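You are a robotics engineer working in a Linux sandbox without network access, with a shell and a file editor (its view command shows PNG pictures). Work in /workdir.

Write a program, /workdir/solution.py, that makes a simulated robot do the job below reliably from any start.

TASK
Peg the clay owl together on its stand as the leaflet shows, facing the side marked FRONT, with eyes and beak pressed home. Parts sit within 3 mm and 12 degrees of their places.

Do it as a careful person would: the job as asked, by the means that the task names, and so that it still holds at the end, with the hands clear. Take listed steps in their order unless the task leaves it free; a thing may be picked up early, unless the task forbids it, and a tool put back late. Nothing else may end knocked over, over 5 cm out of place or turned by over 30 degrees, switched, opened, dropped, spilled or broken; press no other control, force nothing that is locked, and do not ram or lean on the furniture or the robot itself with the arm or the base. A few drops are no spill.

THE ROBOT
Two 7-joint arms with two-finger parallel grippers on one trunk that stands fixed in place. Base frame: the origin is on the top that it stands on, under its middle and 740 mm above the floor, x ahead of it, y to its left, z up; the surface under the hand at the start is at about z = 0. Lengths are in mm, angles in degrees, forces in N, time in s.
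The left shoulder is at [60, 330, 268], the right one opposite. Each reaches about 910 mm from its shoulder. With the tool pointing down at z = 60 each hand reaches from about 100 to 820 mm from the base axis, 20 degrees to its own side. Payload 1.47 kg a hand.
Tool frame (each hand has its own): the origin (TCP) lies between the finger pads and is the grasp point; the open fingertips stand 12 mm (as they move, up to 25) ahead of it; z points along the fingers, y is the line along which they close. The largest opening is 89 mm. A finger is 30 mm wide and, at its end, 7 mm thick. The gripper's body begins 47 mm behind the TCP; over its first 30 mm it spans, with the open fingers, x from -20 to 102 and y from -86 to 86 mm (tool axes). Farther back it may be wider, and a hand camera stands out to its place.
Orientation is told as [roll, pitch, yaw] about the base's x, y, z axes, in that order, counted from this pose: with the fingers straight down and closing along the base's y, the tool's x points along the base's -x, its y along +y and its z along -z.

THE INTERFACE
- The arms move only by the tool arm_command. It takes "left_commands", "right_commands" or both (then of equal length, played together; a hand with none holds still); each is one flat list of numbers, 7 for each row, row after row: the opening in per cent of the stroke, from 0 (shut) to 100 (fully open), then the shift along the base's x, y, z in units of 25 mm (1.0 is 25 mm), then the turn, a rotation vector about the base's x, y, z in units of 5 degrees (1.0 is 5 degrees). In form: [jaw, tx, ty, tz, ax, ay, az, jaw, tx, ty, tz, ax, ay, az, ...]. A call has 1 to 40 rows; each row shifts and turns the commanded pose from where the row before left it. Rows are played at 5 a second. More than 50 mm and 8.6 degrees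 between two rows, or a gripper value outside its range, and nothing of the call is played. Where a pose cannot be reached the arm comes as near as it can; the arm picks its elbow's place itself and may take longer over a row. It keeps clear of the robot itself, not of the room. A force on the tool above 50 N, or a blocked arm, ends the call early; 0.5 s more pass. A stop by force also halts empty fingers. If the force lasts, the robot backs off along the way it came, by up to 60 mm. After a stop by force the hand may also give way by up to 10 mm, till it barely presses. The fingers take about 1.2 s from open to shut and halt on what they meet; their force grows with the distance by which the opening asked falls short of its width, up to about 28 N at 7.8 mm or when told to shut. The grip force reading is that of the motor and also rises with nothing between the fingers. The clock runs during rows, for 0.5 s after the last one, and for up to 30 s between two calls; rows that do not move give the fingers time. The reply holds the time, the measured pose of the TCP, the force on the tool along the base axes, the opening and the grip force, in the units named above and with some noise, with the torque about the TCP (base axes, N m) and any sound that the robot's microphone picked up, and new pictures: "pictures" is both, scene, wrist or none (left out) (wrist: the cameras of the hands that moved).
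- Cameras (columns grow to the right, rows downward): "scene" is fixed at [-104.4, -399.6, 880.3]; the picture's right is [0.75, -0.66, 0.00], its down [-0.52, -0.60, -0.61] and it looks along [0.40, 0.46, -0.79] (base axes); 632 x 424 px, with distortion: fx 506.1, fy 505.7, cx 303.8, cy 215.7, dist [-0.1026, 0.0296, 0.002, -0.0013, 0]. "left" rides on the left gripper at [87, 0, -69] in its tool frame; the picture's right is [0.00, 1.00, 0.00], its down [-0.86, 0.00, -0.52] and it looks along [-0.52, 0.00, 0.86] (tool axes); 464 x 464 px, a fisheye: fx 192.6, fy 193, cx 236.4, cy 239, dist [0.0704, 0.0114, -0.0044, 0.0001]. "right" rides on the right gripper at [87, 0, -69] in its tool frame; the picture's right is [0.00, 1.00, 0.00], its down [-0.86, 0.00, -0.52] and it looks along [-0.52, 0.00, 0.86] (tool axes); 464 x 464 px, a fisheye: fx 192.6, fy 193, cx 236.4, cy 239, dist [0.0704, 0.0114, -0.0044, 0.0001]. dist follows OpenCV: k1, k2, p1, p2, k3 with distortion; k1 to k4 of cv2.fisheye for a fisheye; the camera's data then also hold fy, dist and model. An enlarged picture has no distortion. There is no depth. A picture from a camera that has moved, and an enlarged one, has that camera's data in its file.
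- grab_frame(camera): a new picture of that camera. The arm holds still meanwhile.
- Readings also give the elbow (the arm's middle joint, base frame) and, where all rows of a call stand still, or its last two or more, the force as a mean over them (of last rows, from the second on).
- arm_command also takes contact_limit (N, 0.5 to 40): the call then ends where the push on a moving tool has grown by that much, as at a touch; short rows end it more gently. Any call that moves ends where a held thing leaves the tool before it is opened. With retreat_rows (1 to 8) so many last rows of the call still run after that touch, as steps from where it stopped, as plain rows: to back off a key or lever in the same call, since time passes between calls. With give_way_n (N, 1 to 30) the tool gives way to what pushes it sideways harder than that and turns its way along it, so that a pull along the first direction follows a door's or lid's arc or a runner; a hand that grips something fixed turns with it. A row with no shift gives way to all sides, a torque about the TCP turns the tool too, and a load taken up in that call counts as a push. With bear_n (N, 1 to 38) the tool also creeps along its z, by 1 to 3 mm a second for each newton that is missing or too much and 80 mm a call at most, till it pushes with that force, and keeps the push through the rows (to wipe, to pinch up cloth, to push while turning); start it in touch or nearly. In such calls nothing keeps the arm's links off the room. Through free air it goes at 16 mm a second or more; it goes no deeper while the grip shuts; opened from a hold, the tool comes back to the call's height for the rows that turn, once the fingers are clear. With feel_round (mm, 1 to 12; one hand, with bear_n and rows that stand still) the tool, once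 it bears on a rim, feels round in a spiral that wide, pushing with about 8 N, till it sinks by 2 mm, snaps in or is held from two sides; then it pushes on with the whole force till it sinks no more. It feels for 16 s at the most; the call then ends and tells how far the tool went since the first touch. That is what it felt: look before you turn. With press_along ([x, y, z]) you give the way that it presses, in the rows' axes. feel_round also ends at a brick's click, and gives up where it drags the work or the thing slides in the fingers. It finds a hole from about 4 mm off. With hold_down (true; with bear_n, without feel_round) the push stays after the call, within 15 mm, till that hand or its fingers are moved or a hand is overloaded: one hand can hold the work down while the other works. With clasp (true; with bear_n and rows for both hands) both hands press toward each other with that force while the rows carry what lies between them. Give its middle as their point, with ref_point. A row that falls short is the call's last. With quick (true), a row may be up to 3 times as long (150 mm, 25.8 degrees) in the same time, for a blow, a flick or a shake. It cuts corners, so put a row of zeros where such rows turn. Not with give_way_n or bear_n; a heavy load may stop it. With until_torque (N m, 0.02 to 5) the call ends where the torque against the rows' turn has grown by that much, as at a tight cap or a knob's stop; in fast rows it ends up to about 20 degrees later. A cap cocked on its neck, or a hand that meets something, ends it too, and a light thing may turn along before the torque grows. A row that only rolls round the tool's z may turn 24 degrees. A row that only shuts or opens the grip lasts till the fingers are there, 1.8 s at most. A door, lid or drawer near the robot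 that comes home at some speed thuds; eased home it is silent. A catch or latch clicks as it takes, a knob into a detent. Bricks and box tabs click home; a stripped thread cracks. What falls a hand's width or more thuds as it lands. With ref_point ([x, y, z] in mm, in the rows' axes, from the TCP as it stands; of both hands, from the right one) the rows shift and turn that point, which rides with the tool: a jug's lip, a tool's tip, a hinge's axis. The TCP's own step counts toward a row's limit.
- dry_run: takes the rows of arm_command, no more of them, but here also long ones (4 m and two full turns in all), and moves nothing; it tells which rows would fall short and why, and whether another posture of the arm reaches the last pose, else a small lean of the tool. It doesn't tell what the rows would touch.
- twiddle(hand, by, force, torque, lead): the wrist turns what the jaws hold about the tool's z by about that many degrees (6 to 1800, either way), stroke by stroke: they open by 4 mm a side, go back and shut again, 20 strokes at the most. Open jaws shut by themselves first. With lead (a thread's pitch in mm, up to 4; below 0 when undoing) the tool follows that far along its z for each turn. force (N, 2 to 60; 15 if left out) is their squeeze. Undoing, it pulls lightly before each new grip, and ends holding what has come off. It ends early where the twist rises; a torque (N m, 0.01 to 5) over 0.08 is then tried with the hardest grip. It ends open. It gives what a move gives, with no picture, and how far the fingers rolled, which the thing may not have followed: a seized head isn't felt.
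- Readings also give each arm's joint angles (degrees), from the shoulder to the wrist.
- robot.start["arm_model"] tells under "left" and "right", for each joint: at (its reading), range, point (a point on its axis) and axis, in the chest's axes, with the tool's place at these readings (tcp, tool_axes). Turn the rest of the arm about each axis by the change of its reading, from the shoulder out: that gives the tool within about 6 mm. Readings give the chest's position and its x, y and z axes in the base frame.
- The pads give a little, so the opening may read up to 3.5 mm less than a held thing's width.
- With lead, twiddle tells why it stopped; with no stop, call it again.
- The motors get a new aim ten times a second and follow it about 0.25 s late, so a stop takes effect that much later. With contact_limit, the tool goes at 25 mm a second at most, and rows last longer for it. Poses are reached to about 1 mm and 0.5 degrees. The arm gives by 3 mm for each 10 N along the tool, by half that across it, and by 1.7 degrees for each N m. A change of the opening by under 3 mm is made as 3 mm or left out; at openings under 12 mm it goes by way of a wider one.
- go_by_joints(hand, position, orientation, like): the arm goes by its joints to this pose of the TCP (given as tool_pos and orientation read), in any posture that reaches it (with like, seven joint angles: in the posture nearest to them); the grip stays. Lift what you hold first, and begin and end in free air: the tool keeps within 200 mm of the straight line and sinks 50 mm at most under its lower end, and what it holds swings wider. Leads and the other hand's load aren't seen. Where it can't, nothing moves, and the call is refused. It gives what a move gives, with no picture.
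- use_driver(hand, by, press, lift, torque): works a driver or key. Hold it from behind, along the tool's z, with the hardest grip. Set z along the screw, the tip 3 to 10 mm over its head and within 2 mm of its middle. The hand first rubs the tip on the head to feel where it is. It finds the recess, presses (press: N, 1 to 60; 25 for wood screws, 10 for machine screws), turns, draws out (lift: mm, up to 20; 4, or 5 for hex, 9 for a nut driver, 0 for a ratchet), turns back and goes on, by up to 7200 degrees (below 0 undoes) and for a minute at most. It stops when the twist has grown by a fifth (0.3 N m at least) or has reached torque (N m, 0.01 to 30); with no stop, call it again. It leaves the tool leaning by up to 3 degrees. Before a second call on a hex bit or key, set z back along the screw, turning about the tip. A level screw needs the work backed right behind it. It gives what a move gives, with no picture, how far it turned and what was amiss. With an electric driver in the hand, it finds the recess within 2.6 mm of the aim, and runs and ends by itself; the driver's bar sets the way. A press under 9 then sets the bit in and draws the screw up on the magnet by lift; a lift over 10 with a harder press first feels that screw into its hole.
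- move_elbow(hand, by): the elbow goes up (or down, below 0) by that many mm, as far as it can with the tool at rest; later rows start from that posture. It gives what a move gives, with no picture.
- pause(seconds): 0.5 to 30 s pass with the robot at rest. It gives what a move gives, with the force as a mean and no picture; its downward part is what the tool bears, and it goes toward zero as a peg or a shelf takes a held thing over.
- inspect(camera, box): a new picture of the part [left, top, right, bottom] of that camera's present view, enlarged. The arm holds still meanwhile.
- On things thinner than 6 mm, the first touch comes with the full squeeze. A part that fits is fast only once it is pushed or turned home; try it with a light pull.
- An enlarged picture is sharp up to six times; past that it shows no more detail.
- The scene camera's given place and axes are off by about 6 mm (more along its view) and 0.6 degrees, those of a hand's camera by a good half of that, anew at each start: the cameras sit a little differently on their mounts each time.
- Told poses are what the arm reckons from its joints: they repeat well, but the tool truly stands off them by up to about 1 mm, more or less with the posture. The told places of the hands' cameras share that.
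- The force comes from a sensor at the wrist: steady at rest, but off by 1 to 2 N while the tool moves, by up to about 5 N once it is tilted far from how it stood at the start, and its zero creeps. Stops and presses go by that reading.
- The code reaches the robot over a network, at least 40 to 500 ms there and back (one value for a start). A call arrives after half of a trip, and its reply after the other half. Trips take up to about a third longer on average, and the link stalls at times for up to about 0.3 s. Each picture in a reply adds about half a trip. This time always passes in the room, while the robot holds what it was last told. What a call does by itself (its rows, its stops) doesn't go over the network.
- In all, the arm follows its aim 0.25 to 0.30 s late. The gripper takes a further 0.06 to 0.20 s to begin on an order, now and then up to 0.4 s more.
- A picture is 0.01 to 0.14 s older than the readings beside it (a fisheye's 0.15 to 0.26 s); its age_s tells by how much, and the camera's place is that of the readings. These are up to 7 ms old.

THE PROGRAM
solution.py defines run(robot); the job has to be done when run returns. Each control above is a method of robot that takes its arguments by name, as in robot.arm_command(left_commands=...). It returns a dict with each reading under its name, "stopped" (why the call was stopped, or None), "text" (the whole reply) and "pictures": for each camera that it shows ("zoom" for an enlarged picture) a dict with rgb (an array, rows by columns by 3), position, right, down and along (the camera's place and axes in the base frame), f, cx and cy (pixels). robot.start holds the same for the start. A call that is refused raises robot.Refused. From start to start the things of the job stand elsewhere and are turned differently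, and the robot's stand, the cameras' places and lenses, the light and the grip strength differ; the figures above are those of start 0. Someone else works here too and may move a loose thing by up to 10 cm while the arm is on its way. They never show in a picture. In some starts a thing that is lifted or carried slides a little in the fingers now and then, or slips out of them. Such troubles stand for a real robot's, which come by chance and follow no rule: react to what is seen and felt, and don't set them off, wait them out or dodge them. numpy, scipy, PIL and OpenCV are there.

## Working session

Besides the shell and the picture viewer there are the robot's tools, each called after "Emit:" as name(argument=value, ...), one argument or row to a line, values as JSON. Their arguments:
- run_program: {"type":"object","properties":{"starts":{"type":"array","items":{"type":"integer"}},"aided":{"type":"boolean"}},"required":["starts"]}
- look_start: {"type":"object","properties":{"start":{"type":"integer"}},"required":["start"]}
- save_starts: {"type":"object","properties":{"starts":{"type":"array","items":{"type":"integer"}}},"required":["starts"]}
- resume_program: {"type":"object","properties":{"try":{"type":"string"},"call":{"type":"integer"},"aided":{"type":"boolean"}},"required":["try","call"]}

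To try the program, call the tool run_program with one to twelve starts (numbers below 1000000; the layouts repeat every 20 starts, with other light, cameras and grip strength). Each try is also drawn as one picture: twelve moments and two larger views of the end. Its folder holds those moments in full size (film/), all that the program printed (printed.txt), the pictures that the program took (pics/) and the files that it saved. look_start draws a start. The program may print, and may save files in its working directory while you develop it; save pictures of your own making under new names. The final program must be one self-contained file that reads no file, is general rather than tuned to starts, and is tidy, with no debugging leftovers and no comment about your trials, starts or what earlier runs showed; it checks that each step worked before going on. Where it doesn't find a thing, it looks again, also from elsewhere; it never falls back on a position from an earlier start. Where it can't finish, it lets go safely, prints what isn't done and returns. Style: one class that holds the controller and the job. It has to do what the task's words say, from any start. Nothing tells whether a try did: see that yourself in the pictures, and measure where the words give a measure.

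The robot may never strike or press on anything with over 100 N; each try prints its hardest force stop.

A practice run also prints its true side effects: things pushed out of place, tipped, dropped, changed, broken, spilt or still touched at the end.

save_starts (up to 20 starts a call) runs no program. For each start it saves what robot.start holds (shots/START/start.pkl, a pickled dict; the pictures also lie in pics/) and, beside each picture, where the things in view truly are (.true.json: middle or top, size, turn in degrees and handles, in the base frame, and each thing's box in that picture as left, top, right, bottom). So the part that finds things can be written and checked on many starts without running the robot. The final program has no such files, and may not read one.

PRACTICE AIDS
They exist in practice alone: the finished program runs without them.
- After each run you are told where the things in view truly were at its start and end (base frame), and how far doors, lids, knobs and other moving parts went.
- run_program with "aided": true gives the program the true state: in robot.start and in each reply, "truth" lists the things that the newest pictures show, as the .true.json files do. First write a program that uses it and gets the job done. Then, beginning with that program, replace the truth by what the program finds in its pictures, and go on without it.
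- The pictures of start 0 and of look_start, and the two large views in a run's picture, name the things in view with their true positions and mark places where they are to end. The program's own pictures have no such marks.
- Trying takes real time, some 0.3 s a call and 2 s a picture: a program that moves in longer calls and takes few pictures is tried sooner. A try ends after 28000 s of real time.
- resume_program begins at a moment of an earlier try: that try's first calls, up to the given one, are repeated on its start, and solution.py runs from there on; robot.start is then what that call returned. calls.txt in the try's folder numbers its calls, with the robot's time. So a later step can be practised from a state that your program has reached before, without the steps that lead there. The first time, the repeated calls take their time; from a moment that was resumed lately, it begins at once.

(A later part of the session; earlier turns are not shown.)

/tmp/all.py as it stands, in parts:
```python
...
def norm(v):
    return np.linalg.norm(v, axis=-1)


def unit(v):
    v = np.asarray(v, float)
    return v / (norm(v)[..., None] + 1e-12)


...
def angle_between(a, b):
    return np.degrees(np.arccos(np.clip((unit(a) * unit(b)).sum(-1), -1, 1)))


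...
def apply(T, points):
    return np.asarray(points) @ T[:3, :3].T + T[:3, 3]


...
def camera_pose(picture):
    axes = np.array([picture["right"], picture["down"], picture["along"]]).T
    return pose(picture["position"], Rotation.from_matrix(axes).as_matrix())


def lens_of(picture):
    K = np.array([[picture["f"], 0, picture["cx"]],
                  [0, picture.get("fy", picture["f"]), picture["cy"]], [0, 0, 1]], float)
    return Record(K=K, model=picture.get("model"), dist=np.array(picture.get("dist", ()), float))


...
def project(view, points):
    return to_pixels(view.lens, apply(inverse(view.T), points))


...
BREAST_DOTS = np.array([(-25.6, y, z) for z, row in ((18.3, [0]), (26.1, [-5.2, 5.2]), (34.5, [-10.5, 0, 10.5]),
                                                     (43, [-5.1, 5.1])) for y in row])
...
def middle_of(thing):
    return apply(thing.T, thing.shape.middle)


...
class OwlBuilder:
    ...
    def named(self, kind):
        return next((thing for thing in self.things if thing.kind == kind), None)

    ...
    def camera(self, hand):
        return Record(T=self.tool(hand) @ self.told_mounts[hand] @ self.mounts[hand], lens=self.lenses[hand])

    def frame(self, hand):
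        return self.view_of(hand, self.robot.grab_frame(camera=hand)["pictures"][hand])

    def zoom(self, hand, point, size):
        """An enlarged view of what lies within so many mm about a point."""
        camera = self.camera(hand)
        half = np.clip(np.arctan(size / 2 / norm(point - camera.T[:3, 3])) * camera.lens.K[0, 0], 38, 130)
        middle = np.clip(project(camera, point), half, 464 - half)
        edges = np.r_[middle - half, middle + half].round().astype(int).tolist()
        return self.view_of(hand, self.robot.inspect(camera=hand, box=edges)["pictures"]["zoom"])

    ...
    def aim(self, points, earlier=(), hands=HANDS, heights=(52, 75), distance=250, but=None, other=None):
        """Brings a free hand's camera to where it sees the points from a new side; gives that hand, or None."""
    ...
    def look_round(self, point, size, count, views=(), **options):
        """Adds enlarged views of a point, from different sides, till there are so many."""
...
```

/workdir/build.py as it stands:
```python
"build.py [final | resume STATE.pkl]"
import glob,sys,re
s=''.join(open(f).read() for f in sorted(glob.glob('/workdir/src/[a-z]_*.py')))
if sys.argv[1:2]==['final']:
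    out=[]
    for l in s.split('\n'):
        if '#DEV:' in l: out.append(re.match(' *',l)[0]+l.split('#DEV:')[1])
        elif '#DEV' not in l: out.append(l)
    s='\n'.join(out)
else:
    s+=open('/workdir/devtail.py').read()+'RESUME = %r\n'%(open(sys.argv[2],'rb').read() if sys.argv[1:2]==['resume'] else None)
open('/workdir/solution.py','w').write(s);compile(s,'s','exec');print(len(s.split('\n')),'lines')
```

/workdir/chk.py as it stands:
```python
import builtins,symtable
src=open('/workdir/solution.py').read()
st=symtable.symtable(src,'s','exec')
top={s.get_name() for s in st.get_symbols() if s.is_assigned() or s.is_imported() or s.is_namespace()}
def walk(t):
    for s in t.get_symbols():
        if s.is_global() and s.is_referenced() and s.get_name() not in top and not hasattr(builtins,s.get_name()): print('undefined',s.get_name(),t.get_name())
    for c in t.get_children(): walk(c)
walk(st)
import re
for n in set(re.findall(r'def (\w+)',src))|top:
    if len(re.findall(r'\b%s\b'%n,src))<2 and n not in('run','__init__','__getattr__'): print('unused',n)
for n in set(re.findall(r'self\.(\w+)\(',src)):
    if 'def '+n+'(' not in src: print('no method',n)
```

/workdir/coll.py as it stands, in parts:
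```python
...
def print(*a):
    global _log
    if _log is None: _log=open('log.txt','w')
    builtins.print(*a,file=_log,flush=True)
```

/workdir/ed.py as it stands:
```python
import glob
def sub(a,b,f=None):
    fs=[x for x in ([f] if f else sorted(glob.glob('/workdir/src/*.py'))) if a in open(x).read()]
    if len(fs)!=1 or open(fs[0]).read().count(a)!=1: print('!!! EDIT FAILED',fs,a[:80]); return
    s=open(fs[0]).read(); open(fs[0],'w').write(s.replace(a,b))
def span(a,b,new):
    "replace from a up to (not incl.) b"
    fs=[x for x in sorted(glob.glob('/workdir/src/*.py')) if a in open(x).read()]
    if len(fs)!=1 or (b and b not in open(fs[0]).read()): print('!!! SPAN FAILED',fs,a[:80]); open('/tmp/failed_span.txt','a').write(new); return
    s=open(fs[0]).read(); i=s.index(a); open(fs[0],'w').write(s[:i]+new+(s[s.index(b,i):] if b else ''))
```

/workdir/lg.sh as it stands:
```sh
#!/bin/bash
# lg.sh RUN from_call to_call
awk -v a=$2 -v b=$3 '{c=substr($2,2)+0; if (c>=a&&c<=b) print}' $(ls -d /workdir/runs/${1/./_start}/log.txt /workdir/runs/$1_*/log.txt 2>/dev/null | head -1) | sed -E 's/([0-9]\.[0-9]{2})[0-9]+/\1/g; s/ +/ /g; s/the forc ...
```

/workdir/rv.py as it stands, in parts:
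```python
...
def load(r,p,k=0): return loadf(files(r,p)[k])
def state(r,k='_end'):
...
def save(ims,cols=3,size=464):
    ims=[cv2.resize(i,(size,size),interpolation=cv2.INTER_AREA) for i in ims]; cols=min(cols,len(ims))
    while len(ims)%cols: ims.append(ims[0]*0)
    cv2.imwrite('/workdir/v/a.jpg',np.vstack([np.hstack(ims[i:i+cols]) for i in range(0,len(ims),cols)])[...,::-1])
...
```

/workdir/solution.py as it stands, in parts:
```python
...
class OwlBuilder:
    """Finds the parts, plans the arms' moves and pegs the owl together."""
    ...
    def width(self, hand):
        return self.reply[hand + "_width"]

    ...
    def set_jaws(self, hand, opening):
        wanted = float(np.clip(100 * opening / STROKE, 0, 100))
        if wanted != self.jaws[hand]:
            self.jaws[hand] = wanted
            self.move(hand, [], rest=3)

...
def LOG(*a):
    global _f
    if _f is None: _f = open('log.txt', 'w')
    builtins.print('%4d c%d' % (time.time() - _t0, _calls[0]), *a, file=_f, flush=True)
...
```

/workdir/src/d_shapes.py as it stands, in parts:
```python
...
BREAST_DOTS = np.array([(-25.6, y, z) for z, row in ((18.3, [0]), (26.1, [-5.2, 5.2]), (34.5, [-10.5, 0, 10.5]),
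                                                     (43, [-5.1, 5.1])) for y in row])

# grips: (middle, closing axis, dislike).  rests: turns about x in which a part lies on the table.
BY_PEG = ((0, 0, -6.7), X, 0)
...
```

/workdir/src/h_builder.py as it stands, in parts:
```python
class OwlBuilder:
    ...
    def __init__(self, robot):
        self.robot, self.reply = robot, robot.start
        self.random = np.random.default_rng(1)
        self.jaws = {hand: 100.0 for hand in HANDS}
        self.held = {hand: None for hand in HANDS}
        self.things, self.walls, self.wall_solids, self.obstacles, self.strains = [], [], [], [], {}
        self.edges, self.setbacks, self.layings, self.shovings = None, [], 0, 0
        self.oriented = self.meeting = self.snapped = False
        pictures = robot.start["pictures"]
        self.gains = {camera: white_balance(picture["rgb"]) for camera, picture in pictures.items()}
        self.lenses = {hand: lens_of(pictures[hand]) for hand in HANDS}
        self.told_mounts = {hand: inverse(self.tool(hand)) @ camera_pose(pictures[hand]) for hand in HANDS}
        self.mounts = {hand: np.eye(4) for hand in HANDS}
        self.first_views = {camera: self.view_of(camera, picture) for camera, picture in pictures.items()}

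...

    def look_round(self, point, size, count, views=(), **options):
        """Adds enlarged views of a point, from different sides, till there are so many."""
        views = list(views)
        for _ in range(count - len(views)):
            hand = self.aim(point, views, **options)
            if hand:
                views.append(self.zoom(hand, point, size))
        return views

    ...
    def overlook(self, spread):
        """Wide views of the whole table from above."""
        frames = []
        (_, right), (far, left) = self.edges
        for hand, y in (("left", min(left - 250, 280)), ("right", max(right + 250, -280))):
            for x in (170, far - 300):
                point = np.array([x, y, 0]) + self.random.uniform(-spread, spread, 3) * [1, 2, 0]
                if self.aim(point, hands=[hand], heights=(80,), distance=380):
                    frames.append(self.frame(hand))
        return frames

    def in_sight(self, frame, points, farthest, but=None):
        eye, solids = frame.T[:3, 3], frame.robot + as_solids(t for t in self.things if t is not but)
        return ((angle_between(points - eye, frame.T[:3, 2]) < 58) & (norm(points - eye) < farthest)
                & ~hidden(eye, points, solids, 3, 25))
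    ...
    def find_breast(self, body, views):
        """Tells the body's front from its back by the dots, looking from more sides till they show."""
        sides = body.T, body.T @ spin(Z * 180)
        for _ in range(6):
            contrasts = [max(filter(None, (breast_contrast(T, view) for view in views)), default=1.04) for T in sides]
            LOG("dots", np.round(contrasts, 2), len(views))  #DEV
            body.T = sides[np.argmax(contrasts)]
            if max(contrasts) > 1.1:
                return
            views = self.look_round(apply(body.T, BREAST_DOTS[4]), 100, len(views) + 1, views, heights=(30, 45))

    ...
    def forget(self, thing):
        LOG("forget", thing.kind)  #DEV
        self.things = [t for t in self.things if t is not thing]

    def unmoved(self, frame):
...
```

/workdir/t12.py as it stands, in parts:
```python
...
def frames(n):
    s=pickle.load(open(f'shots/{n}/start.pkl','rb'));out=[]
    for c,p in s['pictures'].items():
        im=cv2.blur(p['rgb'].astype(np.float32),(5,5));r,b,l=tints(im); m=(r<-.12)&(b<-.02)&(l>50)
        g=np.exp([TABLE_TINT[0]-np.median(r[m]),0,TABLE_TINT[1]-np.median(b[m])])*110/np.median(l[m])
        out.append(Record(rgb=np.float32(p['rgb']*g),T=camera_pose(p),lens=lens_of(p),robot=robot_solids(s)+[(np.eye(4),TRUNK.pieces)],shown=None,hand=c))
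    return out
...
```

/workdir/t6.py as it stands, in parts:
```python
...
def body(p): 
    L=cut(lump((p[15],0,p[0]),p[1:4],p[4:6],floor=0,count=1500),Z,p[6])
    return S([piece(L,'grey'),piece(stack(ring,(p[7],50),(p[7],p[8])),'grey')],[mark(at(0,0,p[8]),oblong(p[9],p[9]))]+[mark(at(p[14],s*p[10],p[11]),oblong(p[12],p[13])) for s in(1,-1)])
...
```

```bash
cd /workdir && cat > t2.py <<'E'
from rv import *
d='runs/031_start403'
calls=[l.split() for l in open(d+'/calls.txt')]
g=[int(c[0]) for c in calls if c[-1]=='grab_frame']
fs=[f for f in sorted(glob.glob(d+'/pics/*.png')) if 'zoom' not in f and '/000_' not in f]
print(len(g),len(fs)); ims=[]
for c,f in zip(g,fs):
    if 524<c<650:
        j=json.load(open(f[:-4]+'.json')); im=cv2.imread(f)[...,::-1].copy()
        v=Record(T=camera_pose(j),lens=lens_of(dict(j,rgb=im))); P=np.array([479,391,15.])
        a=angle_between(P-v.T[:3,3],v.T[:3,2]); print(c,v.T[:3,3].round(),round(a),round(norm(P-v.T[:3,3])))
        if norm(P-v.T[:3,3])<640: cv2.circle(im,tuple(project(v,P).astype(int)),14,(255,0,0),1); ims.append(im)
save(ims[:6],3,400)
E
python3 t2.py; grep -n "def from_above" -A16 src/f_finding.py; grep -n "def patches" -A32 src/f_finding.py
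```

```text
43 43
526 [225. 316. 374.] 53 447
530 [470. 310. 374.] 36 368
533 [ 184. -216.  374.] 72 764
535 [ 348. -257.  374.] 64 752
569 [301.  27. 321.] 104 508
571 [274. 380. 321.] 84 369
573 [ 245. -385.  321.] 58 866
575 [ 466. -391.  321.] 65 840
619 [ 236. -196.  321.] 67 706
621 [106. 538. 320.] 88 504
623 [322. 515. 322.] 26 367
625 [237.  75. 321.] 56 502
105:def from_above(view, z=0.0):
106-    """A view turned straight down, so that the plane at height z appears as a map."""
107-    eye = view.T[:3, 3]
108-    f = (eye[2] - z) / MAP_STEP
109-    cx, cy = (eye[:2] - MAP_CORNER) * [1, -1] / MAP_STEP
110-    grid = np.dstack(np.meshgrid(*map(np.arange, MAP_SIZE))) * [MAP_STEP, -MAP_STEP] + MAP_CORNER
111-    pixels = project(view, np.dstack([grid, np.full(grid.shape[:2], z)]))
112-    if view.shown is None:
113-        view.shown = np.uint8(~covered(view, view.robot, 8) & (view.rgb.max(-1) > 12))
114-        view.shown = cv2.erode(view.shown, np.ones((5, 5), np.uint8), borderValue=0)
115-    lens = Record(K=np.array([[f, 0, cx], [0, f, cy], [0, 0, 1]]), model=None, dist=())
116-    return Record(T=pose(eye, np.diag([1.0, -1, -1])), lens=lens, robot=[],
117-                  rgb=sample(view.rgb, pixels), shown=sample(view.shown, pixels) > 0)
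118-
119-
120-def table_edges(views):
121-    """The least and greatest x and y of the green top, and whether a wall stands at its left and its right."""
166:def patches(view, known, grown, z=10.0):
167-    """The patches of clay colour in a view that none of the known things explains."""
168-    rgb = cv2.GaussianBlur(view.rgb, (0, 0), 0.8)
169-    shown = ~covered(view, view.robot, 5) if view.shown is None else view.shown
170-    red, blue, _ = tints(rgb)
171-    out = []
172-    for name, colours in (("red", ("brown", "orange")), ("grey", ("grey",))):
173-        alike = as_solids(t for t in known if t.shape.colour in colours or t.kind == "leaflet")
174-        mask = (likeness(rgb, name) > 0.6) & shown & ~covered(view, alike, grown)
175-        if name == "grey":
176-            mask &= (red > -0.06) & (blue > -0.09)
177-        for patch, inside in blobs(view, mask, z):
178-            if patch.area > 45:
179-                shade = "orange" if np.median((red + blue)[inside]) < -0.12 else "brown"
180-                patch.colour = name if name == "grey" else shade
181-                out.append(patch)
182-    return out
183-
184-
185-def specks(view, colour, z):
186-    """The small dark or wooden spots in a view that have pale clay all round them."""
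187-    rgb, scale = cv2.GaussianBlur(view.rgb, (0, 0), 1.0), view.lens.K[0, 0] / 250
188-    light, pale = rgb[..., 1], likeness(rgb, "grey")
189-    wide, outer, inner = (np.ones((int(size * scale) + 2,) * 2, np.uint8) for size in (16, 4, 2))
190-    if colour == "dark":
191-        mask = light < 0.45 * cv2.morphologyEx(light, cv2.MORPH_CLOSE, wide)
192-    else:
193-        mask = likeness(rgb, colour) > 0.7
194-    mask = cv2.morphologyEx(np.uint8(mask), cv2.MORPH_CLOSE, outer) & ~covered(view, view.robot, 3)
195-    return [speck for speck, inside in blobs(view, mask, z) if speck.area < 130
196-            and pale[cv2.dilate(np.uint8(inside), outer) > cv2.dilate(np.uint8(inside), inner)].mean() > 0.7]
197-
198-
```

View /workdir/v/a.jpg

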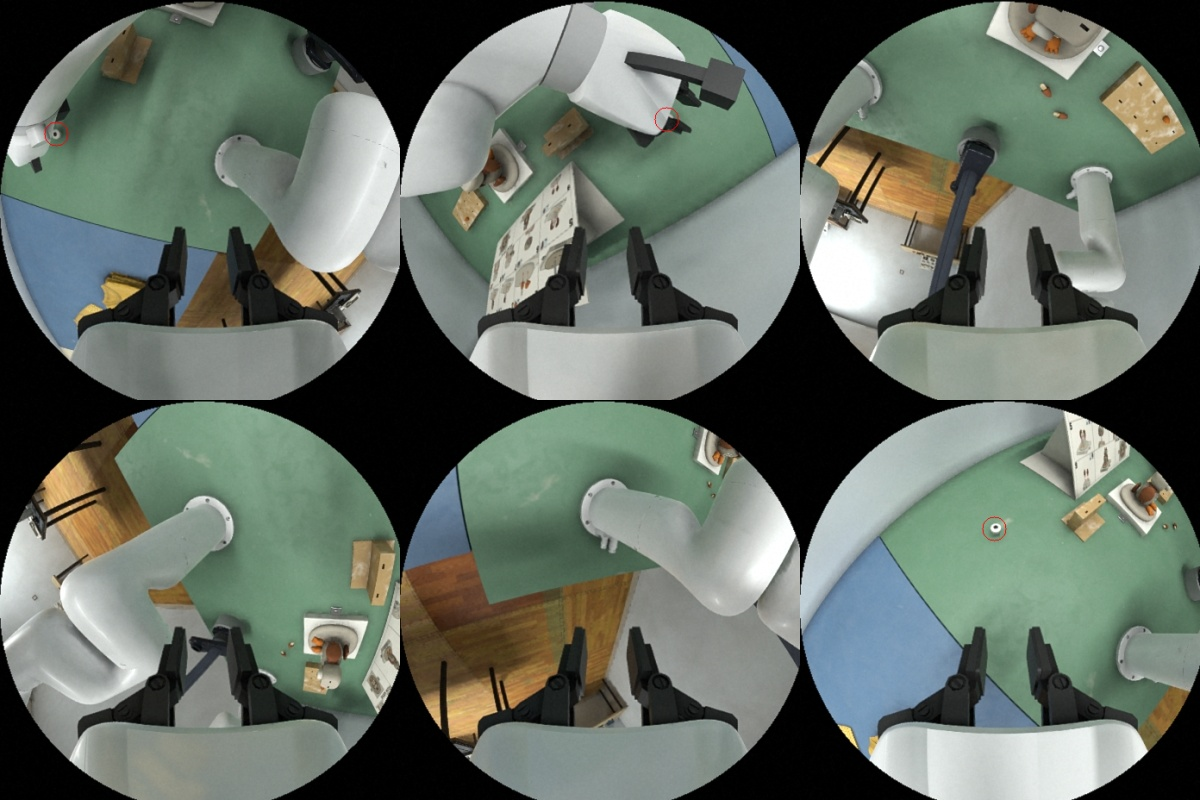

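```bash
cd /workdir && cat > e4.py <<'E'
from ed import *
sub('''        """Wide views of the whole table from above."""''','''        """Wide views from above of the whole table, and of the places where things were lost."""''')
sub('''                    frames.append(self.frame(hand))
        return frames
''','''                    frames.append(self.frame(hand))
        while self.lost:
            hand = self.aim(middle_of(self.lost.pop()) * (1, 1, 0) + 10 * Z, heights=(80, 60), distance=300)
            frames += [self.frame(hand)] if hand else []
        return frames
''')
sub('''        self.things = [t for t in self.things if t is not thing]
''','''        self.lost += [t for t in self.things if t is thing and t.shape.grips]
        self.things = [t for t in self.things if t is not thing]
''')
sub('''        self.edges, self.setbacks, self.layings, self.shovings = None, [], 0, 0
''','''        self.edges, self.lost, self.setbacks, self.layings, self.shovings = None, [], [], 0, 0
''')
sub('''    def look_round(self, point, size, count, views=(), **options):
        """Adds enlarged views of a point, from different sides, till there are so many."""''','''    def look_round(self, points, size, count, views=(), **options):
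        """Adds enlarged views of one or more points, from different sides, till there are so many."""''')
sub('''            hand = self.aim(point, views, **options)
            if hand:
                views.append(self.zoom(hand, point, size))''','''            hand = self.aim(points, views, **options)
            if hand:
                views.append(self.zoom(hand, np.atleast_2d(points)[0], size))''')
sub('''apply(body.T, BREAST_DOTS[4]), 100, len(views) + 1''','''apply(body.T, BREAST_SPAN), 100, len(views) + 1''')
sub('''                                                     (43, [-5.1, 5.1])) for y in row])
''','''                                                     (43, [-5.1, 5.1])) for y in row])
BREAST_SPAN = np.array([(-27, 0, 33), (-21, -21, 30), (-21, 21, 30)])
''')
E
python3 e4.py; grep -n "def hidden" -A22 src/*.py | cut -d- -f3- | head -30; ./lg.sh 031.406 50 80 150 | grep -E "dots|body"; cat > t1.py <<'E'
from rv import *
for run in ('031.406','031.417','031.410','031.418'):
    b=state(run,0); t=b.named('body'); views=[]
    for i in range(3):
        h=b.aim(apply(t.T,BREAST_SPAN),views,heights=(30,45)); c=b.camera(h); views.append(c)
        print(run,h,round(unit(c.T[:3,3]-apply(t.T,BREAST_DOTS[4]))@-t.T[:3,0],2),end='; ')
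    print()
E
python3 t1.py; grep -c gap dsim1.txt;  grep -E "FAILED|ERR" dsim1.txt | sed -E 's/NONE@\[[^]]*\]/NONE/g; s/calls.*//' | cut -c1-150
```

```text
src/e_vision.py:62:def hidden(eye, points, solids, grown=0.4, slack=1.0):
    """Which points the solids, a list of (pose, pieces), hide from the eye."""
    out = np.zeros(len(points), bool)
    length = norm(points - eye)
    for T, pieces in solids:
        into = inverse(T)
        start, ends = apply(into, eye), apply(into, points)
        ways = (ends - start) / length[:, None]
        for part in pieces:
            to = part.middle - start
            if part.colour == "camera" and norm(to) < 70:
                continue
            along = np.clip(ways @ to, 0, length)
            near = ~out & (to @ to - along * (2 * (ways @ to) - along) < (part.reach + grown) ** 2)
            if near.any():
                out[near] = ray_span(part, start, ends[near], grown) < 1 - slack / length[near]
    return out


def outline(shape, T, view, solids=(), spacing=5.0):
    """The visible edge points of a shape at T, in its own axes, with their normals and colours."""
    into = inverse(view.T) @ T
    eye = inverse(into)[:3, 3]
 143 c67 examine [230.09 136.89 31.78] grey 2727 2 ('body', 0.94, array([229.93, 138.81, 33.12]), 0, 0.3)
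 143 c67 dots [0.96 1.04] 2
 146 c69 dots [0.96 1.04] 3
 153 c72 dots [0.96 1.26] 4
031.406 left 0.68; 031.406 left 0.72; 031.406 left -0.08; 
031.417 right 0.7; 031.417 right 0.67; 031.417 right 0.55; 
031.410 right 0.71; 031.410 right 0.51; 031.410 right 0.66; 
031.418 left 0.51; 031.418 left 0.69; 031.418 left 0.44; 
86
```

```bash
cd /workdir; ps aux | grep -E "dsim|python" | head -5 | cut -c1-150; tail -3 dsim1.txt | cut -c1-200; grep gap dsim1.txt | grep -E "NOSTAGE|LAY.*LAY|NONE|NOOFFER" | sed -E 's/NONE@\[[^]]*\]/NONE/g; s/calls.*//' | cut -c1-200
```

```text
agent    12452  0.0  0.0   4320  2700 ?        S    02:40   0:00 grep -E dsim|python
    []
99 [ 316. -191.    6.] gap3 tilt95 | tuft l1/5 P >1/0 (4s) calls 28 rows 227
    []
14 [202.  45.  12.] gap1 tilt168 | foot l0/12 NOSTAGE P P >4/0 (4s) 
21 [367. 178.  27.] gap1 tilt90 | body r0/0 F LAY r1/0 F LAY l0/54 P >3/30 (471s) 
52 [369. -16.   6.] gap4 tilt95 | tuft l2/5 F LAY l4/5 NOSTAGE P P >1/0 (64s) 
59 [ 244. -150.    8.] gap1 tilt63 | beak NONE F l1/3 >7/29 (17s) 
87 [312. -37.   8.] gap1 tilt53 | eye NONE F r2/39 >1/0 (10s) 
```

```bash
cd /workdir && for f in runs/0{1[4-9],2[4-7],31}*/log.txt; do grep -B2 "LOST" $f | grep -v "^--" | sed -E 's/ +/ /g' | cut -c1-62 | tr '\n' '|' | sed "s#^#${f:5:13} #"; grep -q LOST $f && echo; done 2>/dev/null; ls -d runs/0{1[4-9],2[4-7],31}* | wc -l
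```

```text
014_start3/lo  362 c184 SOUND heard 'thud'| 362 c184 STOP stopped in row 13 (right hand): the held thing | 366 c187 LOST foot 0.0|
016_start2/lo 1090 c650 STOP stopped in row 6 (right hand): the held thing l|1096 c651 QERR right [-118. -6. 135. 136. 123. -58. -8.] [-120|1105 c657 LOST eye 0.0|1551 c890 width 4.0 [-1.0, -0.2, -0.5] 25.1|1552 c892 STOP stopped in row 4 (left hand): the held thing le|1552 c892 LOST beak 0.0|
016_start3/lo  525 c269 push 5 [ 2.73 -3.54 8.62] [ 0.4 -0.3 -0.2] 0.0| 526 c270 lean [ 0.89 -1.39 5.8 ]| 530 c275 LOST foot 0.0| 843 c427 width 54.5 [-1.7, 1.3, 7.6] 23.3| 845 c429 STOP stopped in row 4 (left hand): the held thing le| 845 c429 LOST wing 0.0|
017_start6/lo  982 c400 width 55.8 [-0.2, 0.3, 0.4] 21.2| 984 c401 STOP stopped in row 4 (right hand): the held thing l| 985 c402 LOST head 0.0|
018_start16/l  194 c104 SOUND heard 'thud'| 194 c104 STOP stopped in row 5 (right hand): the held thing l| 203 c109 LOST foot 0.0| 272 c142 SOUND heard 'thud'| 272 c142 STOP stopped in row 4 (right hand): the held thing l| 278 c146 LOST foot 0.0| 332 c182 deliver right (3.1, array([ 0.61, -0.21, -0.77])) No| 349 c184 STOP stopped in row 11 (right hand): the held thing | 353 c188 LOST foot 0.0| 467 c241 deliver left (4.2, array([ 0.04, -0.04, -1. ])) None| 471 c242 STOP stopped in row 7 (left hand): the held thing le| 474 c246 LOST foot 0.0| 666 c345 deliver left (5.1, array([ 0.37, -0.18, -0.91])) Non| 670 c346 STOP stopped in row 7 (left hand): the held thing le| 673 c350 LOST foot 0.0| 786 c405 STOP stopped in row 2 (right hand): the force on the| 788 c406 STOP stopped in row 2 (right hand): the held thing l| 788 c406 LOST foot 0.0|1137 c561 deliver left (7.9, array([ 0.47, -0.17, -0.87])) Non|1140 c562 STOP stopped in row 6 (left hand): the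 held thing le|1144 c566 LOST foot 0.0|1264 c624 deliver left (11.6, array([-0.01, -0.02, -1. ])) Non|1267 c625 STOP stopped in row 5 (left hand): the held thing le|1271 c629 LOST foot 0.0|1761 c847 deliver right (2.3, array([-0.03, -0. , -1. ])) None|1764 c848 STOP stopped in row 5 (right hand): the held thing l|1768 c852 LOST foot 0.0|1895 c914 width 19.8 [-0.9, -0.3, -0.6] 28.0|1898 c916 STOP stopped in row 4 (left hand): the held thing le|1898 c916 LOST foot 0.0|1970 c947 deliver left (7.9, array([ 0.31, -0.21, -0.93])) Non|1974 c948 STOP stopped in row 7 (left hand): the held thing le|1978 c952 LOST foot 0.0|2041 c988 deliver right (3.9, array([ 0.48, -0.17, -0.86])) No|2045 c989 STOP stopped in row 6 (right hand): the held thing l|2048 c993 LOST foot 0.0|2400 c1189 deliver left (2.9, array([-0.01, -0. , -1. ])) None|2412 c1191 STOP stopped in row 10 (left hand): the held thing |2416 c1195 LOST foot 0.0|2471 c1232 deliver right (3.5, array([-0.01, -0. , -1. ])) Non|2474 c1233 STOP stopped in row 5 (right hand): the held thing |2478 c1237 LOST foot 0.0|2572 c1306 deliver left (5.6, array([ 0.47, 0.18, -0.86])) Non|2581 c1308 STOP stopped in row 7 (left hand): the held thing l|2584 c1312 LOST foot 0.0|2698 c1379 STOP stopped in row 6 (right hand): the held thing |2703 c1383 STOP stopped in row 2 (right hand): the force on th|2706 c1384 LOST foot 0.0|
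026_start203/  933 c348 width 54.7 [-1.4, 2.4, 10.0] 24.7| 937 c350 STOP stopped in row 4 (left hand): the held thing le| 938 c351 LOST wing 0.0|
026_start211/  855 c319 width 47.9 [-0.9, -2.3, 11.6] 27.9| 858 c321 STOP stopped in row 4 (right hand): the held thing l| 860 c322 LOST wing 0.0| 919 c350 STOP stopped in row 4 (right hand): the held thing l| 921 c352 STOP stopped in row 3 (right hand): the held thing l| 921 c352 LOST wing 0.0|
026_start216/  334 c121 STOP stopped in row 5 (right hand): the held thing l| 334 c121 ease 11.9 [0.1 0.1 0.3] [-0.9 1.4 0. ] 0.0| 334 c121 LOST foot 0.0|
027_start303/  569 c263 width 53.7 [0.4, 1.0, 1.3] 23.2| 574 c266 STOP stopped in row 4 (left hand): the held thing le| 574 c266 LOST body 0.0|
62
```

```bash
cd /workdir && cat > exp_drop.py <<'E'

_rng = [None]; _dropped = set(); _deliver = OwlBuilder.deliver; _move = OwlBuilder.move; _armed = [None]
def _drop(self, hand):
    LOG("INJECT", self.held[hand].kind, middle_of(self.held[hand]))
    self.set_jaws(hand, self.width(hand) + 12); self.set_jaws(hand, 0)
def _dl(self, hand, step):
    if _rng[0] is None: _rng[0] = np.random.default_rng(int(abs(self.robot.start["left_tool_pos"][0]) * 10))
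    if id(step) not in _dropped:
        _dropped.add(id(step))
        if _rng[0].random() < (0.9 if step.kind in ("body", "head") else 0.3):
            if _rng[0].random() < 0.65: return _drop(self, hand)
            _armed[0] = hand
    return _deliver(self, hand, step)
def _mv(self, hand, way, step=30.0, rest=0, **o):
    if _armed[0] == hand and step == 48 and self.held[hand]:
        _armed[0] = None
        _move(self, hand, way[:int(len(way) * _rng[0].uniform(0.2, 1))], step, 0); _drop(self, hand)
        return False
    return _move(self, hand, way, step, rest, **o)
OwlBuilder.deliver = _dl; OwlBuilder.move = _mv
E
python3 chk.py; python3 build.py && cat exp_drop.py >> solution.py && python3 -m py_compile solution.py && cat sm.py | head -40; grep -c gap dsim1.txt
```

```text
2738 lines
"compact summary of a run's log: sm.py 016.2 ..."
import sys,re,glob
for r in sys.argv[1:]:
  for d in sorted(glob.glob('/workdir/runs/'+(r.replace('.','_start') if '.' in r else r+'_*')),key=lambda d:int(d.split('start')[1])):
    out=[]; 
    for l in open(d+'/log.txt'):
        l=re.sub(r' +',' ',l.replace('[ ','[')).strip(); w=l.split(' ')
        if len(w)<3: continue
        c=w[1]; num=lambda s:[float(x) for x in re.findall(r'-?\d+\.?\d*(?:e[-+]\d+)?',s)]
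        rest=' '.join(w[3:]); k=w[2]
        if k=='====': out.append('\n %s %s %s:'%(c,w[4],w[5]) if w[3]=='STEP' else '\n'+rest)
        elif k=='PLAN': out.append('%s-%s%.0f'%(w[4][0].upper(),w[5],float(w[6])))
        elif k=='push': n=num(rest); out.append('p%.0f'%n[3])
        elif k=='lean': n=num(rest); out.append('(%.0f,%.0f,%.0f)'%tuple(n[:3]))
        elif k=='deliver': out.append('PASS' if 'PASS' in l else 'd-' if w[4]=='None' else 'd%.0f'%num(rest)[0])
        elif k=='off': out.append('o' if num(rest)[-1]>-0.6 else 'o!gap')
        elif k=='SEATED': out.append('S%.1f'%num(rest)[2])
        elif k=='home': out.append('h'+w[3])
        elif k=='no': out.append('nr')
        elif k=='STOP':
            if 'changed by' not in l: out.append('STOP@%s[%s]'%(c,rest[25:80]))
        elif k=='refit':
            a=num(rest)[1]
            if a<0.65: out.append('fit%.2f@%s'%(a,c))
        elif k=='forget':
            if w[3]!='leaflet': out.append('forget-'+w[3])
        elif k in('LOST','NOSTAGE','DRY','QERR','SHORT','UNSEEN','PRESS','STRAIGHTEN','lay','hidden','NOOFFER','SHOVE','BUMP'): out.append(k+'@'+c)
    s=' '.join(out); L=s.split('\n')
    if '-a' not in sys.argv:
        L=[x for x in L if not re.fullmatch(r' c\d+ \d+ \w+:( nr)* [LR]-(direct|pass)\d+( PASS)? d\d+( nr| o)+ p-?\d( h\d+)* S-?[01]\.\d( S-?[01]\.\d)* ?',x)]
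    print('==',d.split('/')[-1],'\n'.join(L))
110
```

Emit:
run_program(
  starts=[500,501,503,507,508,509,515],
  aided=true,
)

```text
start 500: the program ran to its end; ended at 2712 s after 1088 calls; force stops 0; side effects: none; picture: runs/032_start500/film.png
truly, at the start (base frame, mm): owl body middle [307.0, 199.0, 33.0], turned 78.0 degrees; owl head middle [203.0, 206.0, 20.0], turned -68.0 degrees; ear tuft middle [467.0, -15.0, 6.0], turned -44.0 degrees; owl foot middle [471.0, 174.0, 8.0], turned -81.0 degrees; owl wing middle [513.0, 382.0, 6.0], turned -160.0 degrees; ear tuft middle [180.0, -306.0, 6.0], turned 5.0 degrees; owl foot middle [297.0, -208.0, 8.0], turned 119.0 degrees; owl wing middle [160.0, 75.0, 6.0], turned 119.0 degrees; owl tail middle [249.0, -97.0, 6.0], turned 86.0 degrees; owl eye middle [365.0, -234.0, 21.0], turned -83.0 degrees; owl eye middle [371.0, -283.0, 21.0], turned -83.0 degrees; owl beak middle [412.0, -228.0, 26.0], turned -83.0 degrees; low peg block middle [384.0, -206.0, 11.0], turned -83.0 degrees; tall peg block middle [423.0, 250.0, 27.0], turned -90.0 degrees; owl leaflet middle [625.0, 82.0, 133.0], turned -90.0 degrees
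truly, at the end (base frame, mm): owl head middle [203.0, 206.0, 20.0], turned -68.0 degrees; ear tuft middle [467.0, -15.0, 6.0], turned -44.0 degrees; owl foot middle [322.0, 67.0, 37.0], turned -110.0 degrees; owl wing middle [513.0, 382.0, 6.0], turned -160.0 degrees; ear tuft middle [180.0, -306.0, 6.0], turned 5.0 degrees; owl foot middle [323.0, 33.0, 37.0], turned -70.0 degrees; owl wing middle [160.0, 75.0, 6.0], turned 119.0 degrees; owl tail middle [394.0, 50.0, 46.0], turned -90.0 degrees; owl eye middle [365.0, -234.0, 21.0], turned -83.0 degrees; owl eye middle [371.0, -283.0, 21.0], turned -83.0 degrees; owl beak middle [412.0, -228.0, 26.0], turned -83.0 degrees
Not done: body, wing, wing, head, eye, eye, beak, tuft, tuft

start 501: the program ran to its end; ended at 2046 s after 868 calls; force stops 0; side effects: none; picture: runs/032_start501/film.png
truly, at the start (base frame, mm): owl body middle [398.0, 326.0, 33.0], turned -21.0 degrees; owl head middle [288.0, 205.0, 20.0], turned -102.0 degrees; ear tuft middle [437.0, 120.0, 6.0], turned 174.0 degrees; owl foot middle [470.0, 54.0, 8.0], turned -116.0 degrees; owl wing middle [498.0, 135.0, 6.0], turned 109.0 degrees; ear tuft middle [150.0, 13.0, 6.0], turned -8.0 degrees; owl foot middle [244.0, -2.0, 8.0], turned 114.0 degrees; owl wing middle [102.0, 33.0, 6.0], turned -80.0 degrees; owl tail middle [215.0, -181.0, 6.0], turned -37.0 degrees; owl eye middle [308.0, -246.0, 21.0], turned -88.0 degrees; owl eye middle [447.0, -431.0, 11.0], turned -73.0 degrees; owl beak middle [355.0, -244.0, 26.0], turned -88.0 degrees; tall peg block middle [423.0, 200.0, 27.0], turned -90.0 degrees; low peg block middle [329.0, -220.0, 11.0], turned -88.0 degrees; owl leaflet middle [629.0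, 0.0, 133.0], turned -90.0 degrees
truly, at the end (base frame, mm): owl body middle [360.0, 0.0, 69.0], turned -90.0 degrees; owl head middle [363.0, 0.0, 122.0], turned -88.0 degrees; ear tuft middle [361.0, -13.0, 146.0], turned -88.0 degrees; owl foot middle [322.0, 17.0, 37.0], turned -110.0 degrees; owl wing middle [360.0, 24.0, 73.0], turned 89.0 degrees; ear tuft middle [360.0, 14.0, 146.0], turned 92.0 degrees; owl foot middle [322.0, -17.0, 37.0], turned -70.0 degrees; owl wing middle [360.0, -24.0, 73.0], turned -90.0 degrees; owl tail middle [394.0, 0.0, 46.0], turned -90.0 degrees; owl eye middle [342.0, -12.0, 126.0], turned -88.0 degrees; owl eye middle [341.0, 11.0, 126.0], turned -88.0 degrees; owl beak middle [338.0, -1.0, 111.0], turned -88.0 degrees; low peg block middle [329.0, -218.0, 11.0], turned -87.0 degrees; tall peg block middle [423.0, 200.0, 27.0], turned -90.0 degrees; owl leaflet middle [629.0, 0.0, 133.0], turned -90.0 degrees
The owl is pegged together.

start 503: the program ran to its end; ended at 1944 s after 753 calls; force stops 0; side effects: none; picture: runs/032_start503/film.png
truly, at the start (base frame, mm): owl body middle [463.0, 293.0, 33.0], turned -52.0 degrees; owl head middle [167.0, 144.0, 20.0], turned -115.0 degrees; ear tuft middle [167.0, -116.0, 6.0], turned 11.0 degrees; owl foot middle [367.0, -126.0, 8.0], turned -113.0 degrees; owl wing middle [220.0, 25.0, 7.0], turned 119.0 degrees; ear tuft middle [194.0, -60.0, 6.0], turned -24.0 degrees; owl foot middle [457.0, -309.0, 8.0], turned 87.0 degrees; owl wing middle [252.0, 235.0, 6.0], turned 174.0 degrees; owl tail middle [327.0, -409.0, 6.0], turned -99.0 degrees; owl eye middle [268.0, -275.0, 21.0], turned -90.0 degrees; owl eye middle [143.0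, -424.0, 11.0], turned 48.0 degrees; owl beak middle [315.0, -275.0, 26.0], turned -90.0 degrees; owl leaflet middle [536.0, -35.0, 133.0], turned -86.0 degrees; tall peg block middle [373.0, 200.0, 27.0], turned -90.0 degrees; low peg block middle [290.0, -250.0, 11.0], turned -90.0 degrees
truly, at the end (base frame, mm): owl body middle [670.0, 99.0, 25.0], turned -139.0 degrees; owl head middle [167.0, 144.0, 20.0], turned -115.0 degrees; ear tuft middle [167.0, -116.0, 6.0], turned 11.0 degrees; owl foot middle [273.0, 17.0, 37.0], turned -110.0 degrees; owl wing middle [220.0, 25.0, 7.0], turned 119.0 degrees; ear tuft middle [194.0, -60.0, 6.0], turned -24.0 degrees; owl foot middle [272.0, -17.0, 37.0], turned -70.0 degrees; owl wing middle [252.0, 235.0, 6.0], turned 174.0 degrees; owl tail middle [344.0, 0.0, 46.0], turned 90.0 degrees; owl eye middle [268.0, -275.0, 21.0], turned -90.0 degrees; owl eye middle [143.0, -424.0, 11.0], turned 48.0 degrees; owl beak middle [315.0, -275.0, 26.0], turned -90.0 degrees; tall peg block middle [373.0, 200.0, 27.0], turned -90.0 degrees
Not done: body, wing, wing, head, eye, eye, beak, tuft, tuft

start 507: the program ran to its end; ended at 2341 s after 963 calls; force stops 0; side effects: none; picture: runs/032_start507/film.png
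truly, at the start (base frame, mm): owl body middle [212.0, 156.0, 33.0], turned -12.0 degrees; owl head middle [189.0, 326.0, 20.0], turned -83.0 degrees; ear tuft middle [282.0, -42.0, 6.0], turned -123.0 degrees; owl foot middle [492.0, -137.0, 8.0], turned 31.0 degrees; owl wing middle [439.0, 143.0, 6.0], turned 16.0 degrees; ear tuft middle [473.0, 42.0, 6.0], turned 131.0 degrees; owl foot middle [409.0, 170.0, 12.0], turned 76.0 degrees; owl wing middle [425.0, 362.0, 6.0], turned -51.0 degrees; owl tail middle [216.0, 75.0, 6.0], turned 10.0 degrees; owl eye middle [325.0, -224.0, 21.0], turned -76.0 degrees; owl eye middle [319.0, -371.0, 11.0], turned -125.0 degrees; owl beak middle [371.0, -212.0, 26.0], turned -76.0 degrees; tall peg block middle [423.0, 250.0, 27.0], turned -90.0 degrees; owl leaflet middle [625.0, 36.0, 133.0], turned -92.0 degrees; low peg block middle [341.0, -194.0, 11.0], turned -76.0 degrees
truly, at the end (base frame, mm): owl body middle [360.0, 50.0, 69.0], turned -90.0 degrees; owl head middle [363.0, 50.0, 122.0], turned -91.0 degrees; ear tuft middle [360.0, 36.0, 146.0], turned 89.0 degrees; owl foot middle [323.0, 33.0, 37.0], turned -69.0 degrees; owl wing middle [360.0, 74.0, 73.0], turned 90.0 degrees; ear tuft middle [361.0, 63.0, 146.0], turned -90.0 degrees; owl foot middle [322.0, 67.0, 37.0], turned -110.0 degrees; owl wing middle [360.0, 27.0, 73.0], turned -90.0 degrees; owl tail middle [394.0, 50.0, 46.0], turned -90.0 degrees; owl eye middle [342.0, 62.0, 126.0], turned -91.0 degrees; owl eye middle [342.0, 38.0, 126.0], turned 89.0 degrees; owl beak middle [338.0, 50.0, 111.0], turned 89.0 degrees; tall peg block middle [423.0, 250.0, 27.0], turned -90.0 degrees
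The owl is pegged together.

start 508: the program ran to its end; ended at 9876 s after 5208 calls; force stops 0; side effects: none; picture: runs/032_start508/film.png
truly, at the start (base frame, mm): owl body middle [245.0, 190.0, 33.0], turned 179.0 degrees; owl head middle [231.0, 319.0, 20.0], turned -100.0 degrees; ear tuft middle [464.0, -59.0, 6.0], turned 92.0 degrees; owl foot middle [230.0, -12.0, 8.0], turned -159.0 degrees; owl wing middle [442.0, 11.0, 20.0], turned 38.0 degrees; ear tuft middle [343.0, -102.0, 6.0], turned -107.0 degrees; owl foot middle [162.0, 64.0, 8.0], turned -177.0 degrees; owl wing middle [207.0, 84.0, 6.0], turned 101.0 degrees; owl tail middle [444.0, -121.0, 6.0], turned 26.0 degrees; owl eye middle [217.0, -198.0, 21.0], turned -83.0 degrees; owl eye middle [173.0, -366.0, 11.0], turned 17.0 degrees; owl beak middle [264.0, -192.0, 26.0], turned -83.0 degrees; tall peg block middle [423.0, 250.0, 27.0], turned -90.0 degrees; owl leaflet middle [623.0, 76.0, 133.0], turned -92.0 degrees; low peg block middle [236.0, -170.0, 11.0], turned -83.0 degrees
truly, at the end (base frame, mm): owl body middle [360.0, 50.0, 69.0], turned -96.0 degrees; owl head middle [358.0, 50.0, 122.0], turned 85.0 degrees; ear tuft middle [464.0, -59.0, 6.0], turned 92.0 degrees; owl foot middle [322.0, 67.0, 37.0], turned -110.0 degrees; owl wing middle [357.0, 26.0, 73.0], turned -96.0 degrees; ear tuft middle [343.0, -102.0, 6.0], turned -107.0 degrees; owl foot middle [323.0, 33.0, 37.0], turned -70.0 degrees; owl wing middle [362.0, 74.0, 73.0], turned 84.0 degrees; owl tail middle [394.0, 50.0, 46.0], turned -90.0 degrees; owl eye middle [421.0, -298.0, 7.0], turned -133.0 degrees; owl eye middle [173.0, -366.0, 11.0], turned 17.0 degrees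; owl beak middle [264.0, -192.0, 26.0], turned -83.0 degrees; tall peg block middle [423.0, 250.0, 27.0], turned -90.0 degrees; owl leaflet middle [623.0, 76.0, 133.0], turned -92.0 degrees; low peg block middle [236.0, -170.0, 11.0], turned -83.0 degrees
Not done: eye, eye, beak, tuft, tuft

start 509: the program ran to its end; ended at 2820 s after 1342 calls; force stops 0; side effects: none; picture: runs/032_start509/film.png
truly, at the start (base frame, mm): owl body middle [223.0, 57.0, 33.0], turned -96.0 degrees; owl head middle [268.0, 372.0, 20.0], turned -69.0 degrees; ear tuft middle [482.0, 127.0, 6.0], turned 62.0 degrees; owl foot middle [238.0, -347.0, 8.0], turned -177.0 degrees; owl wing middle [211.0, 172.0, 6.0], turned -58.0 degrees; ear tuft middle [134.0, 14.0, 6.0], turned 170.0 degrees; owl foot middle [447.0, -123.0, 8.0], turned -13.0 degrees; owl wing middle [248.0, -42.0, 6.0], turned 145.0 degrees; owl tail middle [177.0, -103.0, 6.0], turned 94.0 degrees; owl eye middle [318.0, -225.0, 21.0], turned -90.0 degrees; owl eye middle [318.0, -275.0, 21.0], turned -90.0 degrees; owl beak middle [365.0, -225.0, 26.0], turned -90.0 degrees; low peg block middle [340.0, -200.0, 11.0], turned -90.0 degrees; owl leaflet middle [625.0, 60.0, 133.0], turned -90.0 degrees
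truly, at the end (base frame, mm): owl body middle [360.0, 50.0, 69.0], turned -91.0 degrees; owl head middle [363.0, 50.0, 122.0], turned -91.0 degrees; ear tuft middle [521.0, 131.0, 6.0], turned -164.0 degrees; owl foot middle [322.0, 67.0, 37.0], turned -110.0 degrees; owl wing middle [359.0, 26.0, 73.0], turned -91.0 degrees; ear tuft middle [361.0, 64.0, 146.0], turned -91.0 degrees; owl foot middle [322.0, 33.0, 37.0], turned -71.0 degrees; owl wing middle [360.0, 73.0, 73.0], turned 89.0 degrees; owl eye middle [342.0, 38.0, 126.0], turned -91.0 degrees; owl eye middle [342.0, 62.0, 126.0], turned 89.0 degrees; owl beak middle [338.0, 50.0, 111.0], turned -91.0 degrees; tall peg block middle [423.0, 250.0, 27.0], turned -90.0 degrees; low peg block middle [340.0, -200.0, 11.0], turned -90.0 degrees
Not done: tuft

start 515: the program ran to its end; ended at 1370 s after 680 calls; force stops 0; side effects: none; picture: runs/032_start515/film.png
truly, at the start (base frame, mm): owl body middle [215.0, 118.0, 33.0], turned -31.0 degrees; owl head middle [220.0, 224.0, 20.0], turned -87.0 degrees; ear tuft middle [443.0, 166.0, 6.0], turned -112.0 degrees; owl foot middle [154.0, -49.0, 8.0], turned 46.0 degrees; owl wing middle [469.0, 47.0, 14.0], turned -145.0 degrees; ear tuft middle [472.0, -147.0, 6.0], turned -31.0 degrees; owl foot middle [417.0, -79.0, 8.0], turned 127.0 degrees; owl wing middle [229.0, 24.0, 6.0], turned -102.0 degrees; owl tail middle [181.0, -189.0, 6.0], turned 59.0 degrees; owl eye middle [324.0, -244.0, 21.0], turned -91.0 degrees; owl eye middle [323.0, -294.0, 21.0], turned -91.0 degrees; owl beak middle [371.0, -245.0, 26.0], turned -91.0 degrees; low peg block middle [346.0, -219.0, 11.0], turned -91.0 degrees; owl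 leaflet middle [626.0, 105.0, 133.0], turned -93.0 degrees; tall peg block middle [423.0, 250.0, 27.0], turned -90.0 degrees
truly, at the end (base frame, mm): owl body middle [360.0, 50.0, 69.0], turned -90.0 degrees; owl head middle [363.0, 50.0, 122.0], turned -88.0 degrees; ear tuft middle [360.0, 36.0, 146.0], turned -89.0 degrees; owl foot middle [323.0, 33.0, 37.0], turned -70.0 degrees; owl wing middle [360.0, 26.0, 73.0], turned -90.0 degrees; ear tuft middle [360.0, 63.0, 146.0], turned -89.0 degrees; owl foot middle [323.0, 67.0, 37.0], turned -110.0 degrees; owl wing middle [360.0, 74.0, 73.0], turned 90.0 degrees; owl tail middle [394.0, 50.0, 46.0], turned -90.0 degrees; owl eye middle [342.0, 37.0, 126.0], turned 92.0 degrees; owl eye middle [342.0, 61.0, 126.0], turned 92.0 degrees; owl beak middle [338.0, 49.0, 111.0], turned -88.0 degrees; tall peg block middle [423.0, 250.0, 27.0], turned -90.0 degrees; low peg block middle [347.0, -219.0, 11.0], turned -91.0 degrees; owl leaflet middle [626.0, 105.0, 133.0], turned -93.0 degrees
The owl is pegged together.
```

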